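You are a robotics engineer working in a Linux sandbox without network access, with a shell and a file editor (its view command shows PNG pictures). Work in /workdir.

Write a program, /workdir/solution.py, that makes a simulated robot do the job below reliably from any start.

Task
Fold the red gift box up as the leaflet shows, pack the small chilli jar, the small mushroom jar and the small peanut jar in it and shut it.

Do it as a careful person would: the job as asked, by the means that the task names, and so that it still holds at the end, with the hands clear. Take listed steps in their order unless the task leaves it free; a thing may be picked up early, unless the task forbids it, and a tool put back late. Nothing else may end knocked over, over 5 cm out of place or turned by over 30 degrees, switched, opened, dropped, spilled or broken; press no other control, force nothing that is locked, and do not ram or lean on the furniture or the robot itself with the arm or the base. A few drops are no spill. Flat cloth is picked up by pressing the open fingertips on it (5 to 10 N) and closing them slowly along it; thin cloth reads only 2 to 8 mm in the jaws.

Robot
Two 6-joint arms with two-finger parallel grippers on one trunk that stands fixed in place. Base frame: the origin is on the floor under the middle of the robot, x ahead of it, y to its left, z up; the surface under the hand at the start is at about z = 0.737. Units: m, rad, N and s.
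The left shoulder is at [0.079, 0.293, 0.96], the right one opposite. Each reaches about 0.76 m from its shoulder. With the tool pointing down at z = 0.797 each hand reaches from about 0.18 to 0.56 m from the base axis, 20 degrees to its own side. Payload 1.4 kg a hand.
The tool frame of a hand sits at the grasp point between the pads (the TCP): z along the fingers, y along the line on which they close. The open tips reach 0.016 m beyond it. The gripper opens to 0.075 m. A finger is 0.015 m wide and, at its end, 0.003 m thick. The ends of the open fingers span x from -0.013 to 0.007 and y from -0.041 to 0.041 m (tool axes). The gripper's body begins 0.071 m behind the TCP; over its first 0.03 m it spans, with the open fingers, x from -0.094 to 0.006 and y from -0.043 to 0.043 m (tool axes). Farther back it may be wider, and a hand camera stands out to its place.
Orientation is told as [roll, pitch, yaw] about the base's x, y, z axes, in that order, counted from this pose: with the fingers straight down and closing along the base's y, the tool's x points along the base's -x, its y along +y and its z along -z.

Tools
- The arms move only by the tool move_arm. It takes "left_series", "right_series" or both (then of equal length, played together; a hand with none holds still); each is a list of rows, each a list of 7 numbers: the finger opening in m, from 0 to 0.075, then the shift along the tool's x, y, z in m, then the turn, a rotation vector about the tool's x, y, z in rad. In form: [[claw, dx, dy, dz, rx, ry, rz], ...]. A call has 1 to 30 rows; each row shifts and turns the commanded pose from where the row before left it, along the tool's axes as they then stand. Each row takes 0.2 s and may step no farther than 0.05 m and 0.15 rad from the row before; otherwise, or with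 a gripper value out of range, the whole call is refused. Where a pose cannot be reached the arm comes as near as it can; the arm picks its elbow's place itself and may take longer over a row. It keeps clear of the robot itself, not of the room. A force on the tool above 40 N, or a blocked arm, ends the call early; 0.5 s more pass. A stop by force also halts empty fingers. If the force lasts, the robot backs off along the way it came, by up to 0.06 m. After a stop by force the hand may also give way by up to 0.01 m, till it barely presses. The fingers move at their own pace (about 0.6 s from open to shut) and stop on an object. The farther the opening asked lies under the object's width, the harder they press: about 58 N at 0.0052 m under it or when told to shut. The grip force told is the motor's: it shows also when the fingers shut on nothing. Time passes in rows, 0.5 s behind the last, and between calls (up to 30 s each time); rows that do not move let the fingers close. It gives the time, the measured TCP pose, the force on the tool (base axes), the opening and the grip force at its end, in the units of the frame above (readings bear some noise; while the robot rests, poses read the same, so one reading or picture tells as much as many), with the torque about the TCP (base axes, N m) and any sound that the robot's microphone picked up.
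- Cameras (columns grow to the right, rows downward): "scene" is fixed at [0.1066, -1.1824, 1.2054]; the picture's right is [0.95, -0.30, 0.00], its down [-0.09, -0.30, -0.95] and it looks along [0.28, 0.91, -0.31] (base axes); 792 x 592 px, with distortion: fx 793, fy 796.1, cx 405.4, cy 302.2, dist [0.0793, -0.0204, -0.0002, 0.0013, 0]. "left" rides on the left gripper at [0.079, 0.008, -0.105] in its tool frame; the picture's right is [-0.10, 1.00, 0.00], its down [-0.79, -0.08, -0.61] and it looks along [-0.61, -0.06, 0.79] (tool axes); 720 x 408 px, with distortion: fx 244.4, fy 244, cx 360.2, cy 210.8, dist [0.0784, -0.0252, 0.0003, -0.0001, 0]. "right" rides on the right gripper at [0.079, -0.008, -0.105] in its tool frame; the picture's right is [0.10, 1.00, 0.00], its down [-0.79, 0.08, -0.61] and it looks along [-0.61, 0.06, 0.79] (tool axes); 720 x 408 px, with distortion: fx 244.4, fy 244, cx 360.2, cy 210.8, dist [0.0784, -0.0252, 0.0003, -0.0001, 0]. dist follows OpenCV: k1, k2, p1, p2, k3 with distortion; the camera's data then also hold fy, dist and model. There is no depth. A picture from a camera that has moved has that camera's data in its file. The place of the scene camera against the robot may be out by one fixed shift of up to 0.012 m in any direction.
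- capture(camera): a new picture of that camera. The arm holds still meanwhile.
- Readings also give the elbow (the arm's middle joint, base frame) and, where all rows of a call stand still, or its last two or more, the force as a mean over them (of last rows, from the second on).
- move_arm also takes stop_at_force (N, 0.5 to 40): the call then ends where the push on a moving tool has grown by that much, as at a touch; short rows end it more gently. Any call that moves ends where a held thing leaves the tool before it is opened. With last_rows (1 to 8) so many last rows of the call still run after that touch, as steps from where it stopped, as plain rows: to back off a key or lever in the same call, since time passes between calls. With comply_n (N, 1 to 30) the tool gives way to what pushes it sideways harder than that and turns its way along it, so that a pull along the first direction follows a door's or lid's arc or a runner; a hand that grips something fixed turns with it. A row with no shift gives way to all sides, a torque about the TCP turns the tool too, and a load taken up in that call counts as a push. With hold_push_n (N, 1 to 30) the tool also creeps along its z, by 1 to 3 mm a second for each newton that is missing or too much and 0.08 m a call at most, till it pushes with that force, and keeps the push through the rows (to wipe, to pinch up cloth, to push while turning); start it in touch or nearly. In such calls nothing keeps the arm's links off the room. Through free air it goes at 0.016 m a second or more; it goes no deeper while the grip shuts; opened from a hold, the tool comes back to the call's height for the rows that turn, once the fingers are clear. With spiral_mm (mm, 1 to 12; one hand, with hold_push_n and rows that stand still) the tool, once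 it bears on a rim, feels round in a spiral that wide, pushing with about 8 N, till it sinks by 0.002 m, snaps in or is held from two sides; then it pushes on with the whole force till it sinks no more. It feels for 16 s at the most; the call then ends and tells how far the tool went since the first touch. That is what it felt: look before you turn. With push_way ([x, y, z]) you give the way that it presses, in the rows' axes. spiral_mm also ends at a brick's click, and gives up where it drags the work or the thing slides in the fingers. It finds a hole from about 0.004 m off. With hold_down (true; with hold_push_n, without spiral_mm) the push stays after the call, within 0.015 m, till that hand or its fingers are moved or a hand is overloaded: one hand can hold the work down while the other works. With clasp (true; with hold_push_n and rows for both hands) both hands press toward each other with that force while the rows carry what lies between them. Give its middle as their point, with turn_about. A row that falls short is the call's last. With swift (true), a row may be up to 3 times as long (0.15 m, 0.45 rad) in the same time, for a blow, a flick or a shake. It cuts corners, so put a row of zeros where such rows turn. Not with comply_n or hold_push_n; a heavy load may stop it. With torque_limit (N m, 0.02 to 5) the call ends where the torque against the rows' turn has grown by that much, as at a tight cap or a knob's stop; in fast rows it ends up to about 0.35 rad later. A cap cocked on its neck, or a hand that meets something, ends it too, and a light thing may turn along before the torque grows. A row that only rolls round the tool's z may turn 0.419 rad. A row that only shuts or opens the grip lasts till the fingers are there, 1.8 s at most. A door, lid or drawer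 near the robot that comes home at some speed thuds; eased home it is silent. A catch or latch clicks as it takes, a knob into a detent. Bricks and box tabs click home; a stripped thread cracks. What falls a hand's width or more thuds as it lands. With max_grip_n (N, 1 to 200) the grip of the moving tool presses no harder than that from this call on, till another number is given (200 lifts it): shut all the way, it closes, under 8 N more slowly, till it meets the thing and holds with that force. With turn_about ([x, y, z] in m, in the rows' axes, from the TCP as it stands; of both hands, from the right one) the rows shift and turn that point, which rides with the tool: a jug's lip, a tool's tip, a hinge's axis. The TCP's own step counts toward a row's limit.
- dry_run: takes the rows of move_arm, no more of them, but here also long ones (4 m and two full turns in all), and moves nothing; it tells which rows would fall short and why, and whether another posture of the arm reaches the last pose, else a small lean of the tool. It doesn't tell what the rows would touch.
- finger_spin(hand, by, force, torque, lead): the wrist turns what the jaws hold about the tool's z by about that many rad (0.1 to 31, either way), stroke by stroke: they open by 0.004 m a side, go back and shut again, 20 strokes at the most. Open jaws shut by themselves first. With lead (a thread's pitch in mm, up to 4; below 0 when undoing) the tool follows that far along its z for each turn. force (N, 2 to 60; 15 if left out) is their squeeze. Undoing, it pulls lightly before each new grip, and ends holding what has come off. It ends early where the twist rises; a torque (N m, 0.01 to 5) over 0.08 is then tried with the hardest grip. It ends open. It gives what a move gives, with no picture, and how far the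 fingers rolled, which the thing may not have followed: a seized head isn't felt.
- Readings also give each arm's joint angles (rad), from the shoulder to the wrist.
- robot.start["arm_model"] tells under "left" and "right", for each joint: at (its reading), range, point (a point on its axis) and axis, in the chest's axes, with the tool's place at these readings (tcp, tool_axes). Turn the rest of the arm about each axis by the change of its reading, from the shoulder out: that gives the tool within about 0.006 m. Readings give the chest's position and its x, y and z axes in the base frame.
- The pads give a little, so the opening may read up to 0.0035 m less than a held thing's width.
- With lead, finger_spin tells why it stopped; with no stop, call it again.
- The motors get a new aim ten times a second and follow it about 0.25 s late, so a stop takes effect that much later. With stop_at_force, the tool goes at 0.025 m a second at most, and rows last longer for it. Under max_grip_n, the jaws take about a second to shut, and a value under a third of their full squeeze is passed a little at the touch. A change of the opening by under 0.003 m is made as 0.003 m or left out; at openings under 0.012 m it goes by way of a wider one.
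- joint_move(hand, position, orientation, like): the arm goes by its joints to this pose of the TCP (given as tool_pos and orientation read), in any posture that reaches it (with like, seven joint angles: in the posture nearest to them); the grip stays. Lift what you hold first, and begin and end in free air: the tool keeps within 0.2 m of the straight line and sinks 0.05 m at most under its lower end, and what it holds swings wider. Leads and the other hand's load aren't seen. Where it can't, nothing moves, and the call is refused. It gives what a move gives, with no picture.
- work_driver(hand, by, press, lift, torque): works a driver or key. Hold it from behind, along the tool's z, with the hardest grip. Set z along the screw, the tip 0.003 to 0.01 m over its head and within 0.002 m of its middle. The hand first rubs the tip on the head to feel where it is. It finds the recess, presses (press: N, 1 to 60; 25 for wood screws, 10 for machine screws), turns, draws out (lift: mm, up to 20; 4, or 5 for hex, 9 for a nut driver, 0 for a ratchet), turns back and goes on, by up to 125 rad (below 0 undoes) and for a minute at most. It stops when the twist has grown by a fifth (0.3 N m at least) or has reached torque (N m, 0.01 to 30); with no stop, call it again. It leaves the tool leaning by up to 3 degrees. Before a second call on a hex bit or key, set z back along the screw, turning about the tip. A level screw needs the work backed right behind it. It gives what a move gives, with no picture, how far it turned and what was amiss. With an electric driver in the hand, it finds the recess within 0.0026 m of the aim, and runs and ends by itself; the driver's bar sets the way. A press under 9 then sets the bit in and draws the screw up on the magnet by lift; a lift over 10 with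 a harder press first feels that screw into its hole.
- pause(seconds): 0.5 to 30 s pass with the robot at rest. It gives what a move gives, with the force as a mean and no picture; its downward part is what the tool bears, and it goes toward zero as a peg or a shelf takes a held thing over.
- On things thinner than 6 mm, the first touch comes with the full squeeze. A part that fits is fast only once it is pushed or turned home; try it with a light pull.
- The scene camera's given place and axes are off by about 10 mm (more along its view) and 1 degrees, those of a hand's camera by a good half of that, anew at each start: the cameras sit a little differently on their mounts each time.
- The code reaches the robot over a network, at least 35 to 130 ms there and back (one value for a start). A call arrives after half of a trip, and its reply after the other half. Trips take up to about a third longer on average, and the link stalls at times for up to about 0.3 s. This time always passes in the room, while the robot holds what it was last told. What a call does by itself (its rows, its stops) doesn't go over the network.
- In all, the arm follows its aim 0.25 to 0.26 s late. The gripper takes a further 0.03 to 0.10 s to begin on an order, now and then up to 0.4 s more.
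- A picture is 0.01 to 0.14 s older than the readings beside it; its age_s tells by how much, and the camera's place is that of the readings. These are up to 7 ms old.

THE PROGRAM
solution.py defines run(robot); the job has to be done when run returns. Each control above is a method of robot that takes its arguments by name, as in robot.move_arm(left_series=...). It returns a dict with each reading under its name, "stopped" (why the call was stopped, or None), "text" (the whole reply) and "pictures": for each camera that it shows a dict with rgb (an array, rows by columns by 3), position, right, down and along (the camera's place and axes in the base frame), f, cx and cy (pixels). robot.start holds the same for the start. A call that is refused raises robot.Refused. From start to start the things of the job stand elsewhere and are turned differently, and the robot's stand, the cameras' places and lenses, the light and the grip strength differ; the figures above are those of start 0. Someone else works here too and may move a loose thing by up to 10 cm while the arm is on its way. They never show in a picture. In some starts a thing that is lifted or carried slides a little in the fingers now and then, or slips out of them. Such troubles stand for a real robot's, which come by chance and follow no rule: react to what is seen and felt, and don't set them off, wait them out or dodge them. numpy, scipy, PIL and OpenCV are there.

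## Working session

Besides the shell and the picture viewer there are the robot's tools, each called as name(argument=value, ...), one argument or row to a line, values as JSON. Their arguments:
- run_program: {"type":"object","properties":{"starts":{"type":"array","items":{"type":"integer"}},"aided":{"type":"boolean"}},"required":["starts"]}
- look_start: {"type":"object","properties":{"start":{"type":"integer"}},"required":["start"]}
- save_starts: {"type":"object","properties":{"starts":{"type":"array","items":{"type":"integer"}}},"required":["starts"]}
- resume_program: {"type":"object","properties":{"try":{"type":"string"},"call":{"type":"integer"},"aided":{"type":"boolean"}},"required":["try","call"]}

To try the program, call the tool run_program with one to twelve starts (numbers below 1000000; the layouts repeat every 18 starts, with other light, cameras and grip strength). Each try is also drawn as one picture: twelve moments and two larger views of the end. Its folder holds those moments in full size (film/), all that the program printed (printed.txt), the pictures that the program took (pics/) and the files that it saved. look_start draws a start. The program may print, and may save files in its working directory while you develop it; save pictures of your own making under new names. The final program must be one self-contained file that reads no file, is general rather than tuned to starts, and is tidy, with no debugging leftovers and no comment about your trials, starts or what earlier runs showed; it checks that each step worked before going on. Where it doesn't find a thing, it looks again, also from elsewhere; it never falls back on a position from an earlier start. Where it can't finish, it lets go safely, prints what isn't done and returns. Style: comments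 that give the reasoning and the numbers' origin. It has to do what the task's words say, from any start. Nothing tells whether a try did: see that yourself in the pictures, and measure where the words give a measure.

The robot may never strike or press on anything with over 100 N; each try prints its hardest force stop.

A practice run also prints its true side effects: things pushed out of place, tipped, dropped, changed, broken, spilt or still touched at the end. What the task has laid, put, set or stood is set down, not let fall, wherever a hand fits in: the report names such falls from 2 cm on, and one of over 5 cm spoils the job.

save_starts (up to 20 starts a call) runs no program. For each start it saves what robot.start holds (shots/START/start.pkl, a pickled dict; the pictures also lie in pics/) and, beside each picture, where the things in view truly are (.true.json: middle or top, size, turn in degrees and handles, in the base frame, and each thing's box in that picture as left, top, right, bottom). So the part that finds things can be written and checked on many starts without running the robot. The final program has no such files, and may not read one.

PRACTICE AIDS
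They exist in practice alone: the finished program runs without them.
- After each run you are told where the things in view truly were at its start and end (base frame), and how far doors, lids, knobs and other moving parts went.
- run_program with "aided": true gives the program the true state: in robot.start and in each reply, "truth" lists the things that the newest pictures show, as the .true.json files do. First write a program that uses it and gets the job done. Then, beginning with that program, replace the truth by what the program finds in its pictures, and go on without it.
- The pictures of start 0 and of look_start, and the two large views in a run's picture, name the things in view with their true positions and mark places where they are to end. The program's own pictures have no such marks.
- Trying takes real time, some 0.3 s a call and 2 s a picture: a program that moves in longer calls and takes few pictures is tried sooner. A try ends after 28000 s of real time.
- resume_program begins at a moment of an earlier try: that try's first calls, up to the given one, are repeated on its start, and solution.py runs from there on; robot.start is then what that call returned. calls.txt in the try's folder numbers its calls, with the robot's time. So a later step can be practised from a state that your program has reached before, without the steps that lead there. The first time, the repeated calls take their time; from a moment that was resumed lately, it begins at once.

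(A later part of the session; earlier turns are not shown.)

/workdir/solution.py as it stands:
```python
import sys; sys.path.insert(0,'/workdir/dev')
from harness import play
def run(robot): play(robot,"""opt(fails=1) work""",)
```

```bash
cd /workdir && ls && wc -l src/*.py && cat go.sh
```

```text
chk.sh
dev
go.sh
old
out
pics
runs
shots
solution.py
src
start0
   59 src/a_base.py
  304 src/b_arm.py
  157 src/c_box.py
  181 src/d_see.py
  203 src/d_track.py
  155 src/e_bench.py
  192 src/e_steps.py
  138 src/f_jars.py
  330 src/g_tray.py
 1719 total
#!/bin/bash
# go.sh "steps" [state]
cat > /workdir/solution.py <<F
import sys; sys.path.insert(0,'/workdir/dev')
from harness import play
def run(robot): play(robot,"""$1""",${2:+"'$2'"})
F
```

```bash
cd /workdir && cat src/a_base.py src/b_arm.py
```

```text
"""Folds the red gift box as its leaflet shows, packs the three jars and shuts the lid.

Lengths are in mm, forces in N and the angles of creases and of the hand in degrees; only the
calls to the robot use m and rad.
"""
from collections import Counter
from copy import deepcopy
from dataclasses import dataclass, field, replace
from functools import cached_property, partial
from itertools import product

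import cv2
import numpy as np
from scipy.ndimage import map_coordinates
from scipy.optimize import least_squares
from scipy.spatial.transform import Rotation

X, Y, Z = np.eye(3)
MIRROR = np.diag([1.0, -1.0, 1.0])
DOWN = np.diag([-1.0, 1.0, -1.0])  # the tool's axes at roll = pitch = yaw = 0
TABLE_GUESS = 740.0  # the table lies within about 10 mm of this; the cameras give the rest


class Failed(Exception):
    """A step could not be done; the text says which."""


def vec(*values):
    return np.array(values, float)


def unit(v):
    return v / np.maximum(np.linalg.norm(v, axis=-1, keepdims=True), 1e-9)


def turn(rotation_vector):
    return cv2.Rodrigues(np.asarray(rotation_vector, float))[0]


def turn_vector(matrix):
    return Rotation.from_matrix(matrix).as_rotvec()


def about(axis, degrees):
    return turn(axis * np.radians(degrees))


def sin(degrees):
    return np.sin(np.radians(degrees))


def cos(degrees):
    return np.cos(np.radians(degrees))


def hand(ahead=0.0, left=0.0, spin=0.0, yaw=0.0):
    """Tool axes: the hand is spun about its fingers, these are swung from straight down toward
    +y (left) and then toward +x (ahead), and the whole is turned about the vertical."""
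    return about(Z, yaw) @ about(Y, -ahead) @ about(X, left) @ about(Z, spin) @ DOWN
from a_base import *
# ------------------------------------------------------------------------------------------
# The arms
# ------------------------------------------------------------------------------------------

OPEN = 75.0
TIP = vec(1, 0, 16)  # the middle of the shut fingers' ends, in the tool frame
PALM = vec(6, 0, -63)  # the edge of the gripper's body between the fingers, on the camera's side
CAMERA, WRIST = vec(88, 0, -117), vec(-45, 0, -190)
STAND_EDGE = 150, 895  # x and z of the upper front edge of the plate that carries the arms
JOINTS = [0, 1, 3, 4, 5, 6]  # of the seven angles that are told, the third never moves
# Measured by pressing on the table and comparing the joints' aims, readings and torques.
GIVE = vec(10, 5, 12, 12, 14, 10) / 100  # the links yield this much more than the motors read
STIFFNESS = vec(80, 80, 80, 10, 10, 10) * 1e3 / (1 + GIVE)  # N mm / rad
FRICTION = vec(300, 800, 500, 200, 100, 60)  # N mm
# The elbow and the wrist sag under the hand's weight by this many rad per mm that the hand
# stands out from them; the motors' readings do not show it, the hand's camera does.
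SAG = vec(0, 0.7, 2.2, 7.0, 0, 0) * 1e-5
# How far an arm may differ from its readings at a start (one standard deviation): joint zeros,
# then shift and turn of the arm's foot, then shift and turn of the camera on its mount.
ERROR_SIZES = np.r_[[0.015] * 3, [0.05] * 3, [8] * 3, [0.008] * 3, [5] * 3, [0.01] * 3]


@dataclass
class Aim:
    """Where a point of the tool is to be, and with what force it is to bear on the work."""
    at: np.ndarray
    axes: np.ndarray
    grip: float = 0.0
    point: np.ndarray = field(default_factory=lambda: TIP)
    load: np.ndarray = field(default_factory=lambda: np.zeros(3))  # expected; the place counts
    press: np.ndarray = None  # kept; along it the tool goes wherever the work lets it
    folds: dict = field(default_factory=dict)  # the angles to which it bends creases

    def moved(self, shift, **changes):
        return replace(self, at=self.at + shift, **changes)

    def backed(self, distance, **changes):
        """Drawn back along the fingers."""
        return self.moved(-distance * self.axes[:, 2], **changes)

    def world(self, points):
        return self.at + (np.asarray(points) - self.point) @ self.axes.T


class Arm:
    """One arm's geometry, its errors as the cameras found them, and what it was last told."""

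    def __init__(self, start, name):
        self.name = name
        self.side = 1 if name == 'left' else -1
        model = start['arm_model'][name]
        chest, origin = np.array(start['chest axes']).T, np.array(start['chest position'])
        self.zero = np.array(model['at'])[JOINTS]
        self.limits = np.array(model['range'])[JOINTS].T
        self.points = (np.array(model['point'])[JOINTS] @ chest.T + origin) * 1e3
        self.axes = unit(np.array(model['axis'])[JOINTS] @ chest.T)
        self.tcp = (chest @ model['tcp'] + origin) * 1e3
        self.tool = Rotation.from_matrix(chest @ np.array(model['tool_axes']).T).as_matrix()
        self.errors = np.zeros(len(ERROR_SIZES))
        self.told = self.zero
        self.read(start)
        self.grip = self.width
        self.forget_aim()
        place, axes = self.chain(self.q)[:2]
        centre, view = camera_of(start['pictures'][name])
        self.mount = axes.T @ (centre - place), axes.T @ view

    def read(self, reply):
        """Takes the joint angles from the tool's pose, which is told with more digits."""
        place = np.array(reply[self.name + '_tool_pos']) * 1e3
        axes = Rotation.from_euler('xyz', reply[self.name + '_orientation']).as_matrix() @ DOWN
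        seed = np.array(reply[self.name + '_joint angles'])[JOINTS]
        self.motors = self.invert(self.chain, place, axes, seed, margin=-0.2)[0]
        self.q = self.motors - GIVE * (self.told - self.motors)
        self.width = reply[self.name + '_gripper_width'] * 1e3

    def forget_aim(self):
        self.told = self.goal = self.q = self.motors
        self.trim = np.zeros(6)
        place, axes = self.pose(self.q)[:2]
        self.aim = Aim(place + axes @ TIP, axes, self.grip)

    def chain(self, q):
        """The tool's place and axes and the joints' points and axes, as the robot reckons."""
        axes, shift = np.eye(3), np.zeros(3)
        points, lines = np.empty((2, 6, 3))
        for i in range(6):
            points[i], lines[i] = axes @ self.points[i] + shift, axes @ self.axes[i]
            axes = axes @ turn(self.axes[i] * (q[i] - self.zero[i]))
            shift = points[i] - axes @ self.points[i]
        return axes @ self.tcp + shift, axes @ self.tool, points, lines

    def pose(self, q, errors=None):
        """The same as chain, but where the tool truly is at these readings."""
        errors = self.errors if errors is None else errors
        place, axes, points, lines = self.chain(q)
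        lever = place + axes @ vec(-40, 0, -90) - points  # to the middle of the hand
        sag = SAG * (lines[:, 1] * lever[:, 0] - lines[:, 0] * lever[:, 1])
        place, axes, points, lines = self.chain(q + errors[:6] + sag)
        tilt, foot = turn(errors[9:12]), self.points[0]
        return (foot + errors[6:9] + tilt @ (place - foot), tilt @ axes,
                points + errors[6:9], lines)

    def invert(self, forward, place, axes, q, margin=0.02):
        """Joint angles for a pose, and by how many mm they miss it (1 rad counts as 200 mm)."""
        for _ in range(40):
            now, now_axes, points, lines = forward(q)
            miss = np.r_[place - now, 200 * turn_vector(axes @ now_axes.T)]
            if np.linalg.norm(miss) < 0.05:
                break
            jacobian = np.vstack([np.cross(lines, now - points).T, 200 * lines.T])
            step = jacobian.T @ np.linalg.solve(jacobian @ jacobian.T + 10 * np.eye(6), miss)
            step *= min(1, 0.4 / np.abs(step).max())
            q = np.clip(q + step, self.limits[0] + margin, self.limits[1] - margin)
        return q, np.linalg.norm(miss)

    def solve(self, aim, seed=None):
        seed = self.zero if seed is None else seed
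        return self.invert(self.pose, aim.at - aim.axes @ aim.point, aim.axes, seed)

    def reaches(self, *aims):
        """Whether it can take these poses, with its camera and wrist clear of its own stand."""
        for aim in aims:
            for (x, _, z), radius in zip(aim.world([CAMERA, WRIST]), (20, 45)):
                if np.hypot(max(x - STAND_EDGE[0], 0), max(z - STAND_EDGE[1], 0)) < radius + 25:
                    return False
            q, miss = self.solve(aim)
            if miss > 1 or np.any(np.abs(q - self.limits) < 0.07):
                return False
        return True

    def where(self, point=None):
        place, axes = self.pose(self.q)[:2]
        return place + axes @ (self.aim.point if point is None else point)

    def levers(self, q, point):
        """Each joint's torque for each newton along x, y and z at a point of the tool."""
        place, axes, points, lines = self.pose(q)
        return np.cross(lines, place + axes @ point - points)

    def force_of(self, stretch):
        """The force at the aimed point that best explains a stretch of the soft joints."""
        levers = self.levers(self.q, self.aim.point) / FRICTION[:, None]
        return np.linalg.lstsq(levers, stretch * STIFFNESS / FRICTION, rcond=None)[0]

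    def force(self):
        """What the tool now exerts, to within the joints' friction: 1 N across, 3 N upright."""
        return self.force_of(self.told - self.q)

    def stretch(self, force):
        return self.levers(self.goal, self.aim.point) @ force / STIFFNESS

    def plan(self, aim, step, straight):
        """Joint aims, one for each row, from the last aim to this one.

        The wrist gives way by 7 mm for each newton, so the joints are aimed beyond their goal
        by as much as the force will push them back."""
        first, before, lead = self.goal, self.aim, self.told - self.goal
        goal, miss = self.solve(aim, first if straight else None)
        if miss > 12:
            raise Failed(f'the {self.name} hand does not reach {np.round(aim.at)}')
        self.goal, self.aim = goal, aim
        new_lead = self.trim + self.stretch(aim.load + (0 if aim.press is None else aim.press))
        origin = before.at + before.axes @ (aim.point - before.point)
        swing = turn_vector(aim.axes @ before.axes.T)
        count = int(max(np.linalg.norm(aim.at - origin) / step,
                        np.abs(goal + new_lead - self.told).max() / 0.12)) + 1
        path, q = [], first
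        for share in np.arange(1, count) / count:
            if straight:
                q = self.solve(replace(aim, at=origin + share * (aim.at - origin),
                                       axes=turn(share * swing) @ before.axes), q)[0]
            else:
                q = first + share * (goal - first)
            path.append(q + lead + share * (new_lead - lead))
        path = np.clip(path + [goal + new_lead], self.limits[0] + 0.01, self.limits[1] - 0.01)
        self.told = path[-1]
        return [(q, aim.grip) for q in path]

    def learn(self, most):
        """Adds what the arm fell short by to its later aims, up to a force of `most`."""
        goal, aim = self.goal, self.aim
        if aim.press is not None:
            way = unit(aim.press)
            goal = self.solve(aim.moved(way * (way @ (self.where() - aim.at))), goal)[0]
        self.trim = self.trim + 0.8 * (goal - self.q)
        if aim.press is not None:
            self.trim -= self.stretch(way * (way @ self.force_of(self.trim)))
        self.trim *= min(1, most / (np.linalg.norm(self.force_of(self.trim)) + 1e-9))
        self.trim = np.clip(self.trim, -0.25, 0.25)

    def miss(self):
        off = self.where() - self.aim.at
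        if self.aim.press is not None:
            off -= unit(self.aim.press) * (unit(self.aim.press) @ off)
        return np.linalg.norm(off)


def camera_of(picture):
    axes = np.array([picture['right'], picture['down'], picture['along']]).T
    return np.array(picture['position']) * 1e3, Rotation.from_matrix(axes).as_matrix()


def rows_along(paths, wait):
    """The rows of move_arm that lead each arm along its list of (joint aims, opening)."""
    rows = {arm: [] for arm in paths}
    for i in range(1, max(map(len, paths.values())) + wait):
        legs = {}
        for arm, path in paths.items():
            (q0, _), (q1, grip) = path[min(i - 1, len(path) - 1)], path[min(i, len(path) - 1)]
            (p0, axes0), (p1, axes1) = arm.chain(q0)[:2], arm.chain(q1)[:2]
            legs[arm] = grip, axes0.T @ (p1 - p0), turn_vector(axes0.T @ axes1)
        # A row may step 50 mm and 0.15 rad.
        parts = int(max(max(np.linalg.norm(shift) / 49, np.linalg.norm(swing) / 0.148)
                        for _, shift, swing in legs.values())) + 1
        for arm, (grip, shift, swing) in legs.items():
            for k in range(parts):
                own = turn(swing * k / parts).T @ shift / parts
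                rows[arm].append(np.r_[grip / 1e3, own / 1e3, swing / parts].tolist())
    return rows


class Rig:
    """Moves the two arms."""

    def __init__(self, robot):
        self.robot = robot
        self.left, self.right = self.arms = [Arm(robot.start, name) for name in ('left', 'right')]
        self.heard = ''
        self.worked = set()  # the creases that a hand has been at

    def move(self, aims, step=30.0, straight=True, wait=0, **options):
        """Takes each arm in `aims` through its aim or list of aims, `step` mm to the row."""
        paths = {arm: [(arm.told, arm.grip)] for arm in aims}
        before = {arm: (arm.told, arm.goal, arm.aim) for arm in aims}
        try:
            for arm, wanted in aims.items():
                for aim in wanted if isinstance(wanted, list) else [wanted]:
                    paths[arm] += arm.plan(aim, step, straight)
                    self.worked |= set(aim.folds)
        except Failed:
            for arm in aims:
                arm.told, arm.goal, arm.aim = before[arm]
            raise
        carrying = any(arm.width > 35 and arm.grip == arm.aim.grip == 0 for arm in aims)
        if not self.play(rows_along(paths, wait), options):
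            if carrying:
                raise Failed('a jar slipped out of the fingers')
            # Card that gives way between the fingers ends a call; the move goes on from there.
            self.aim_anew()
            self.play(rows_along({arm: [(arm.told, arm.aim.grip)] for arm in aims}, 3 + wait), {})

    def aim_anew(self):
        """A stop makes the robot forget both hands' aims, from which all rows count. This tells
        it them again, outright."""
        for arm in self.arms:
            place, axes = arm.chain(arm.told)[:2]
            reply = self.robot.joint_move(
                hand=arm.name, position=(place / 1e3).tolist(), like=np.insert(arm.told, 2, 0).tolist(),
                orientation=Rotation.from_matrix(axes @ DOWN).as_euler('xyz').tolist())
            arm.read(reply)

    def play(self, rows, options):
        """Returns False if the call ended because something left the fingers."""
        for first in range(0, len(next(iter(rows.values()))), 30):
            series = {arm.name + '_series': own[first:first + 30] for arm, own in rows.items()}
            reply = self.robot.move_arm(**series, **options)
            for arm in self.arms:
                arm.read(reply)
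            for arm in rows:
                arm.grip = series[arm.name + '_series'][-1][0] * 1e3
            lines = reply['text'].split('\n')
            self.heard += ' '.join(line for line in lines if 'sound' in line or 'heard' in line)
            why = reply['stopped'] or ' '.join(line for line in lines if 'out of reach' in line)
            if 'left the tool' in why:
                return False
            if why:
                raise Failed('a move ended early: ' + why)
        return True

    def settle(self, *arms, within=1.0, most=6.0, tries=4):
        """Corrects the arms till they are at their aims; returns the largest miss that is left."""
        for _ in range(tries):
            off = [arm for arm in arms if arm.miss() > within]
            if not off:
                break
            for arm in off:
                arm.learn(most)
            self.move({arm: arm.aim for arm in off})
        return max(arm.miss() for arm in arms)

    def follow(self, paths, most=6.0, step=12.0):
        """Leads the arms from aim to aim, and makes up at each for what the last fell short."""
        for aims in zip(*paths.values()):
            self.move(dict(zip(paths, aims)), step)
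            for arm in paths:
                arm.learn(most)

    def fly(self, aims, straight=False):
        """A quick move through free air, where earlier corrections no longer apply."""
        for arm in aims:
            arm.trim = np.zeros(6)
        self.move(aims, 45.0, straight)
```

```bash
cd /workdir && cat src/c_box.py src/e_bench.py
```

```text
from b_arm import *
# ------------------------------------------------------------------------------------------
# The box. Its frame: the origin on the table under the middle of the floor, x toward the lid,
# y to the left. All sizes are measured on rectified hand-camera pictures of the flat blank.
# ------------------------------------------------------------------------------------------

CARD = 3.0  # thickness; the creases lie halfway up


@dataclass
class Panel:
    parent: str
    way: np.ndarray  # from its crease outward, in the flat blank
    crease: float  # how far along `way` the crease lies
    corners: np.ndarray  # of its outline in the flat blank, from the crease round to the crease

    @cached_property
    def hinge(self):
        return self.way * self.crease + Z * CARD / 2, np.cross(self.way, Z)

    @property
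    def moment(self):
        """A crease yields at about 1 N mm for each mm of its length."""
        return np.linalg.norm(self.corners[0] - self.corners[-1])


def make_panels():
    def both(half):
        return half + [(x, -y) for x, y in reversed(half)]

    panels = {
        'front wall': (None, -X, 61.5, both([(-61.5, 99.8), (-126.4, 99.8), (-126.4, 11),
                                             (-118, 7), (-115.5, 2)])),
        'back wall': (None, X, 61.5, both([(61.5, 99.8), (126.5, 99.8)])),
        'lid': ('back wall', X, 126.5, both([(126.5, 92.3), (246.4, 92.3)])),
        'flap': ('lid', X, 246.4, both([(246.4, 87.4), (286, 87.4), (294, 84.8), (302, 77),
                                        (304.7, 68)])),
    }
    for name, side in (('left', 1), ('right', -1)):
        ear = [(63.5, 99.8), (64, 154), (68, 157.8), (108.9, 157.8), (122.4, 132.5), (124.4, 99.8)]
        for part, parent, crease, corners in (
                ('front ear', 'front wall', 99.8, [(-x, y) for x, y in ear]),
                ('back ear', 'back wall', 99.8, ear),
                ('outer wall', None, 103.3, [(-62.5, 103.3), (-62.5, 168.2), (62.5, 168.2),
                                             (62.5, 103.3)]),
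                ('wall top', name + ' outer wall', 168.2, [(-58.9, 168.2), (-58.7, 175.1),
                                                           (58.7, 175.1), (58.9, 168.2)]),
                ('inner wall', name + ' wall top', 175.1, [(-58.7, 175.1), (-56, 238.7),
                                                           (56, 238.7), (58.7, 175.1)]),
                ('lid wing', 'lid', 92.3, [(129, 92.3), (132.8, 107), (141.2, 119.3),
                                           (156.8, 133.7), (179.8, 148), (220.3, 148),
                                           (239.7, 92.3)])):
            panels[f'{name} {part}'] = parent, side * Y, crease, [(x, side * y) for x, y in corners]
    return {name: Panel(*panel[:3], np.array(panel[3], float)) for name, panel in panels.items()}


PANELS = make_panels()
FLOOR = np.array([(-61.5, -103.3), (-61.5, 103.3), (61.5, 103.3), (61.5, -103.3)])


class Box:
    """Where the box stands and how far each crease is folded."""

    def __init__(self, x, y, z, yaw):
        self.origin, self.yaw = vec(x, y, z), yaw
        self.angles = dict.fromkeys(PANELS, 0.0)
        self.locked = set()  # the creases that can no longer move

    @property
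    def axes(self):
        return about(Z, self.yaw)

    def world(self, points):
        return self.origin + np.asarray(points, float) @ self.axes.T

    def own(self, points):
        return (points - self.origin) @ self.axes

    def frames(self, angles=()):
        """The turn and shift that take each panel from the flat blank to where it is in the box."""
        angles, frames = {**self.angles, **dict(angles)}, {None: (np.eye(3), np.zeros(3))}
        for name, panel in PANELS.items():
            axes, shift = frames[panel.parent]
            pivot, line = panel.hinge
            own = axes @ about(line, angles[name])
            frames[name] = own, (axes - own) @ pivot + shift
        return frames

    def folded(self, name, angles=()):
        return self.frames(angles)[name]

    def aim(self, at, axes, grip=0.0, point=TIP, load=(0, 0, 0), press=None, mirror=False,
            folds=()):
        """An aim given in the box's frame; mirrored, it is the same for the other side."""
        flip = MIRROR if mirror else np.eye(3)
        frame = self.axes @ flip
        return Aim(self.origin + frame @ at, frame @ axes @ flip, grip, flip @ point, frame @ load,
                   None if press is None else frame @ press, swapped(dict(folds), mirror))


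def swapped(angles, mirror=True):
    """The same angles for the creases on the other side."""
    other = {'left': 'right', 'right': 'left'} if mirror else {}
    return {' '.join(other.get(word, word) for word in name.split()): angle
            for name, angle in angles.items()}


def inside(corners, points, margin=0.0):
    """Which of the 2D points lie in the convex hull of the corners, grown by the margin."""
    hull = cv2.convexHull(corners.astype(np.float32))[:, 0]
    along = unit(np.roll(hull, -1, 0) - hull)
    outward = np.c_[along[:, 1], -along[:, 0]]
    return (points @ outward.T - (hull * outward).sum(1)).max(-1) < margin


def edge_points(corners, spacing=5.0):
    """Points along an open outline, clear of its corners, and the outward normals there."""
    points, normals = [], []
    for a, b in zip(corners[:-1], corners[1:]):
        length = np.linalg.norm(b - a)
        if length < 12:
            continue
        along = (b - a) / length
        normal = vec(along[1], -along[0])
        normal *= np.sign(normal @ (a - corners.mean(0)))
        for distance in np.linspace(3, length - 3, int(length / spacing)):
            points.append(a + along * distance)
            normals.append(normal)
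    return np.reshape(points, (-1, 2)), np.reshape(normals, (-1, 2))


def blank_outline():
    """Points on the upper edge of the flat blank, where it borders on the table."""
    points, normals = map(np.vstack, zip(*[edge_points(p.corners) for p in PANELS.values()]))
    free = ~np.any([inside(p.corners, points + 5 * normals, 1.0) for p in PANELS.values()], 0)
    on_tab = (np.abs(points[:, 1]) > 238) & (np.abs(np.abs(points[:, 0]) - 32) < 14)
    free &= ~on_tab
    return (np.c_[points[free], np.full(free.sum(), CARD)],
            np.c_[normals[free], np.zeros(free.sum())])


OUTLINE, OUTLINE_NORMALS = blank_outline()


def finger(side, grip):
    """The middle of one open finger's end; `side` is the sign of the tool's y."""
    return TIP + side * (grip / 2 + 1.5) * Y


def against(box, name, spot, angles, axes, grip=0.0, side=0, gap=0.0, load=0.0, mirror=False):
    """The aim at which a fingertip touches a panel's outer face when the creases stand at
    `angles`. `spot` is the place on the flat blank, `side` the finger, or 0 for both shut."""
    own, shift = box.folded(name, {**swapped(box.angles, mirror), **angles})
    normal = own[:, 2]
    reach = np.abs(normal @ axes) @ (6, 1.5 if side else 3, 0)  # half the fingertip's size
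    return box.aim(own @ vec(*spot, 0) + shift - (reach + gap) * normal, axes, grip,
                   finger(side, grip), load * normal, mirror=mirror, folds=angles)
from d_track import *
# ------------------------------------------------------------------------------------------
# Moves and looks that all steps share. Poses are written for the right hand; the left one
# takes their mirror image.
# ------------------------------------------------------------------------------------------

ROOM = Box(0, 0, TABLE_GUESS, 0)
REST = (330, -230, 195), hand(0, 35, 5)  # clear of the upright lid, with all of the box in view
OVERVIEWS = [((330, -270, 190), hand(3)), ((400, -290, 190), hand(30))]
# The arms' errors show only in unlike postures: first high ones, then ones as low as the work.
HIGH_VIEWS = [((340, -130, 170), hand(5)), ((340, -150, 130), hand(0, 45)),
              ((330, -165, 130), hand(15, 0, 80))]
LOW_VIEWS = [((290, -170, 60), hand(0, 20, 85)), ((340, -110, 60), hand(25)),
             ((470, -150, 50), hand(0, 5)), ((420, -130, 70), hand(0, 60)), REST]


class Bench(Rig):
    def __init__(self, robot):
        super().__init__(robot)
        self.box = None
        self.rounds = []

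    def note(self, *a, **k):
        pass

    def other(self, arm):
        return self.left if arm is self.right else self.right

    def look(self, *arms):
        return [View(self.robot.capture(camera=arm.name)['pictures'][arm.name], arm)
                for arm in arms or self.arms]

    def take_pose(self, pose, *arms):
        self.fly({arm: ROOM.aim(*pose, OPEN, mirror=arm.side > 0) for arm in arms or self.arms})

    def rest(self, *arms):
        self.take_pose(REST, *arms)

    def survey(self, poses):
        """Finds the flat blank, the table's height and the arms' errors; returns the pictures."""
        for _ in range(3):
            views = []
            for pose in poses:
                self.take_pose(pose)
                views += self.look()
            sights = [(view, sight_blank(view, self.box or search_blank(view, TABLE_GUESS)))
                      for view in views]
            sights = [(view, sight) for view, sight in sights if sight]
            if all(sum(view.arm is arm for view, _ in sights) > 1 for arm in self.arms):
                self.box, misfit = calibrate(self.arms, self.rounds + [sights])
                self.note('survey %d %.1f' % (len(sights), misfit), True)
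                if misfit < 5:  # else the blank was moved between two pictures
                    self.rounds.append(sights)
                    for view in views:
                        view.camera = view.camera_with(view.arm.errors)
                    return views
            self.box = None
        raise Failed('the flat box was not found')

    def track(self, expected=(), *arms):
        """Looks where the box is now. `expected` names the creases that were just worked, and the
        angles that they should have. Returns how far the box was from where it was thought."""
        box, before = self.box, self.box.origin.copy()
        box.angles.update(expected)
        views = self.look(*arms)
        for wide in (False, True):
            fitted = deepcopy(box)
            if Fit(views, fitted, dict(expected)).run(wide) < (0.12 if wide else 0.06):
                vars(box).update(vars(fitted))
                return np.linalg.norm(box.origin - before)
        raise Failed('the box does not look as it should')

    def hop(self, aims, height=110):
        """Takes the hands up, over the box's walls and down to their aims."""
        def raised(aim):
            return aim.moved(max(self.box.origin[2] + height - aim.at[2], 0) * Z)
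        low = {arm: raised(arm.aim) for arm in aims if raised(arm.aim).at[2] > arm.aim.at[2]}
        if low:
            self.fly(low, True)
        self.fly({arm: raised(aim) for arm, aim in aims.items()})
        self.fly(aims, True)

    def bear_on(self, aims, force, height=50):
        """Presses fingertips down. They touch first: a press in the air would throw them aside."""
        self.fly({arm: aim.backed(height) for arm, aim in aims.items()})
        self.move({arm: aim.moved(3 * Z) for arm, aim in aims.items()})
        self.move({arm: [replace(aim, press=-3 * Z), replace(aim, press=-force * Z)]
                   for arm, aim in aims.items()})

    def slack(self, arm):
        """The aim at which the hand stays where it is and no longer presses."""
        arm.trim = np.zeros(6)
        return replace(arm.aim, at=arm.where(), press=None, load=np.zeros(3))

    def let_up(self, *arms, height=50):
        here = {arm: self.slack(arm) for arm in arms}
        self.move({arm: [aim, aim.moved(8 * Z), aim.moved(8 * Z).backed(height)]
                   for arm, aim in here.items()})

    def pinch(self, *arms):
        """Shuts the fingers on card, which then reads 2 mm."""
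        self.move({arm: replace(arm.aim, grip=0) for arm in arms}, wait=3)
        self.note('pinch ' + ' '.join('%.1f' % arm.width for arm in arms))
        if not all(1.0 < arm.width < 5.0 for arm in arms):
            raise Failed('the fingers missed the card')

    def slide(self, x, spot=(-20, -195), within=10):
        """Drags the blank under the fingertips of both hands till it lies square before the
        robot, its middle at `x`."""
        box = self.box
        goal = Box(x, 0, box.origin[2], 0)
        for _ in range(5):
            way = goal.origin - box.origin
            if np.abs(way).max() < within and abs(box.yaw) < 3:
                return
            count = int(max(np.linalg.norm(way) / 25, abs(box.yaw) / 8)) + 2
            places = [Box(*(box.origin + share * way), box.yaw * (1 - share))
                      for share in np.linspace(0, 1, count)]
            paths = {arm: self.drag_path(arm, places, spot) for arm in self.arms}
            self.fly({arm: path[0].backed(70, grip=OPEN) for arm, path in paths.items()})
            if not box.angles['back wall'] and self.track() > 8:
                continue
            # The fingers hold on the card with a friction of 0.7, the card on the table with 0.4.
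            self.bear_on({arm: path[0] for arm, path in paths.items()}, 8, 55)
            self.follow({arm: [replace(aim, press=-8 * Z) for aim in path[1:]]
                         for arm, path in paths.items()}, step=15)
            self.settle(*self.arms, within=3)
            box.origin, box.yaw = goal.origin.copy(), 0.0
            self.note('slid')
            self.let_up(*self.arms)
            self.rest()
            self.track()
        raise Failed('the blank does not slide')

    def drag_path(self, arm, places, spot):
        """Aims for pressing on the blank in all these places, as upright as the arm can."""
        for pitch, yaw in product((0, 10, 20, 30, 40), (0, 30, 60, 90)):
            path = [place.aim((*spot, CARD), hand(pitch, yaw=yaw), mirror=arm.side > 0)
                    for place in places]
            if arm.reaches(path[0].backed(70), path[0], path[-1], path[-1].backed(60)):
                return path
        raise Failed('the blank is out of reach')

    def back_off(self):
        """Lets go of whatever the hands hold and takes them clear."""
        for arm in self.arms:
            arm.forget_aim()
        self.aim_anew()
        self.move({arm: replace(arm.aim, grip=min(arm.width + 20, OPEN)) for arm in self.arms},
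                  wait=3, max_grip_n=200)
        for arm in self.arms:
            if arm.aim.at[2] < TABLE_GUESS + 170 or abs(arm.aim.at[1]) < 180:
                ways = [arm.aim.backed(distance) for distance in (90, 60, 30)]
                self.move({arm: next((aim for aim in ways if arm.reaches(aim)), ways[-1])})
        self.rest()
```

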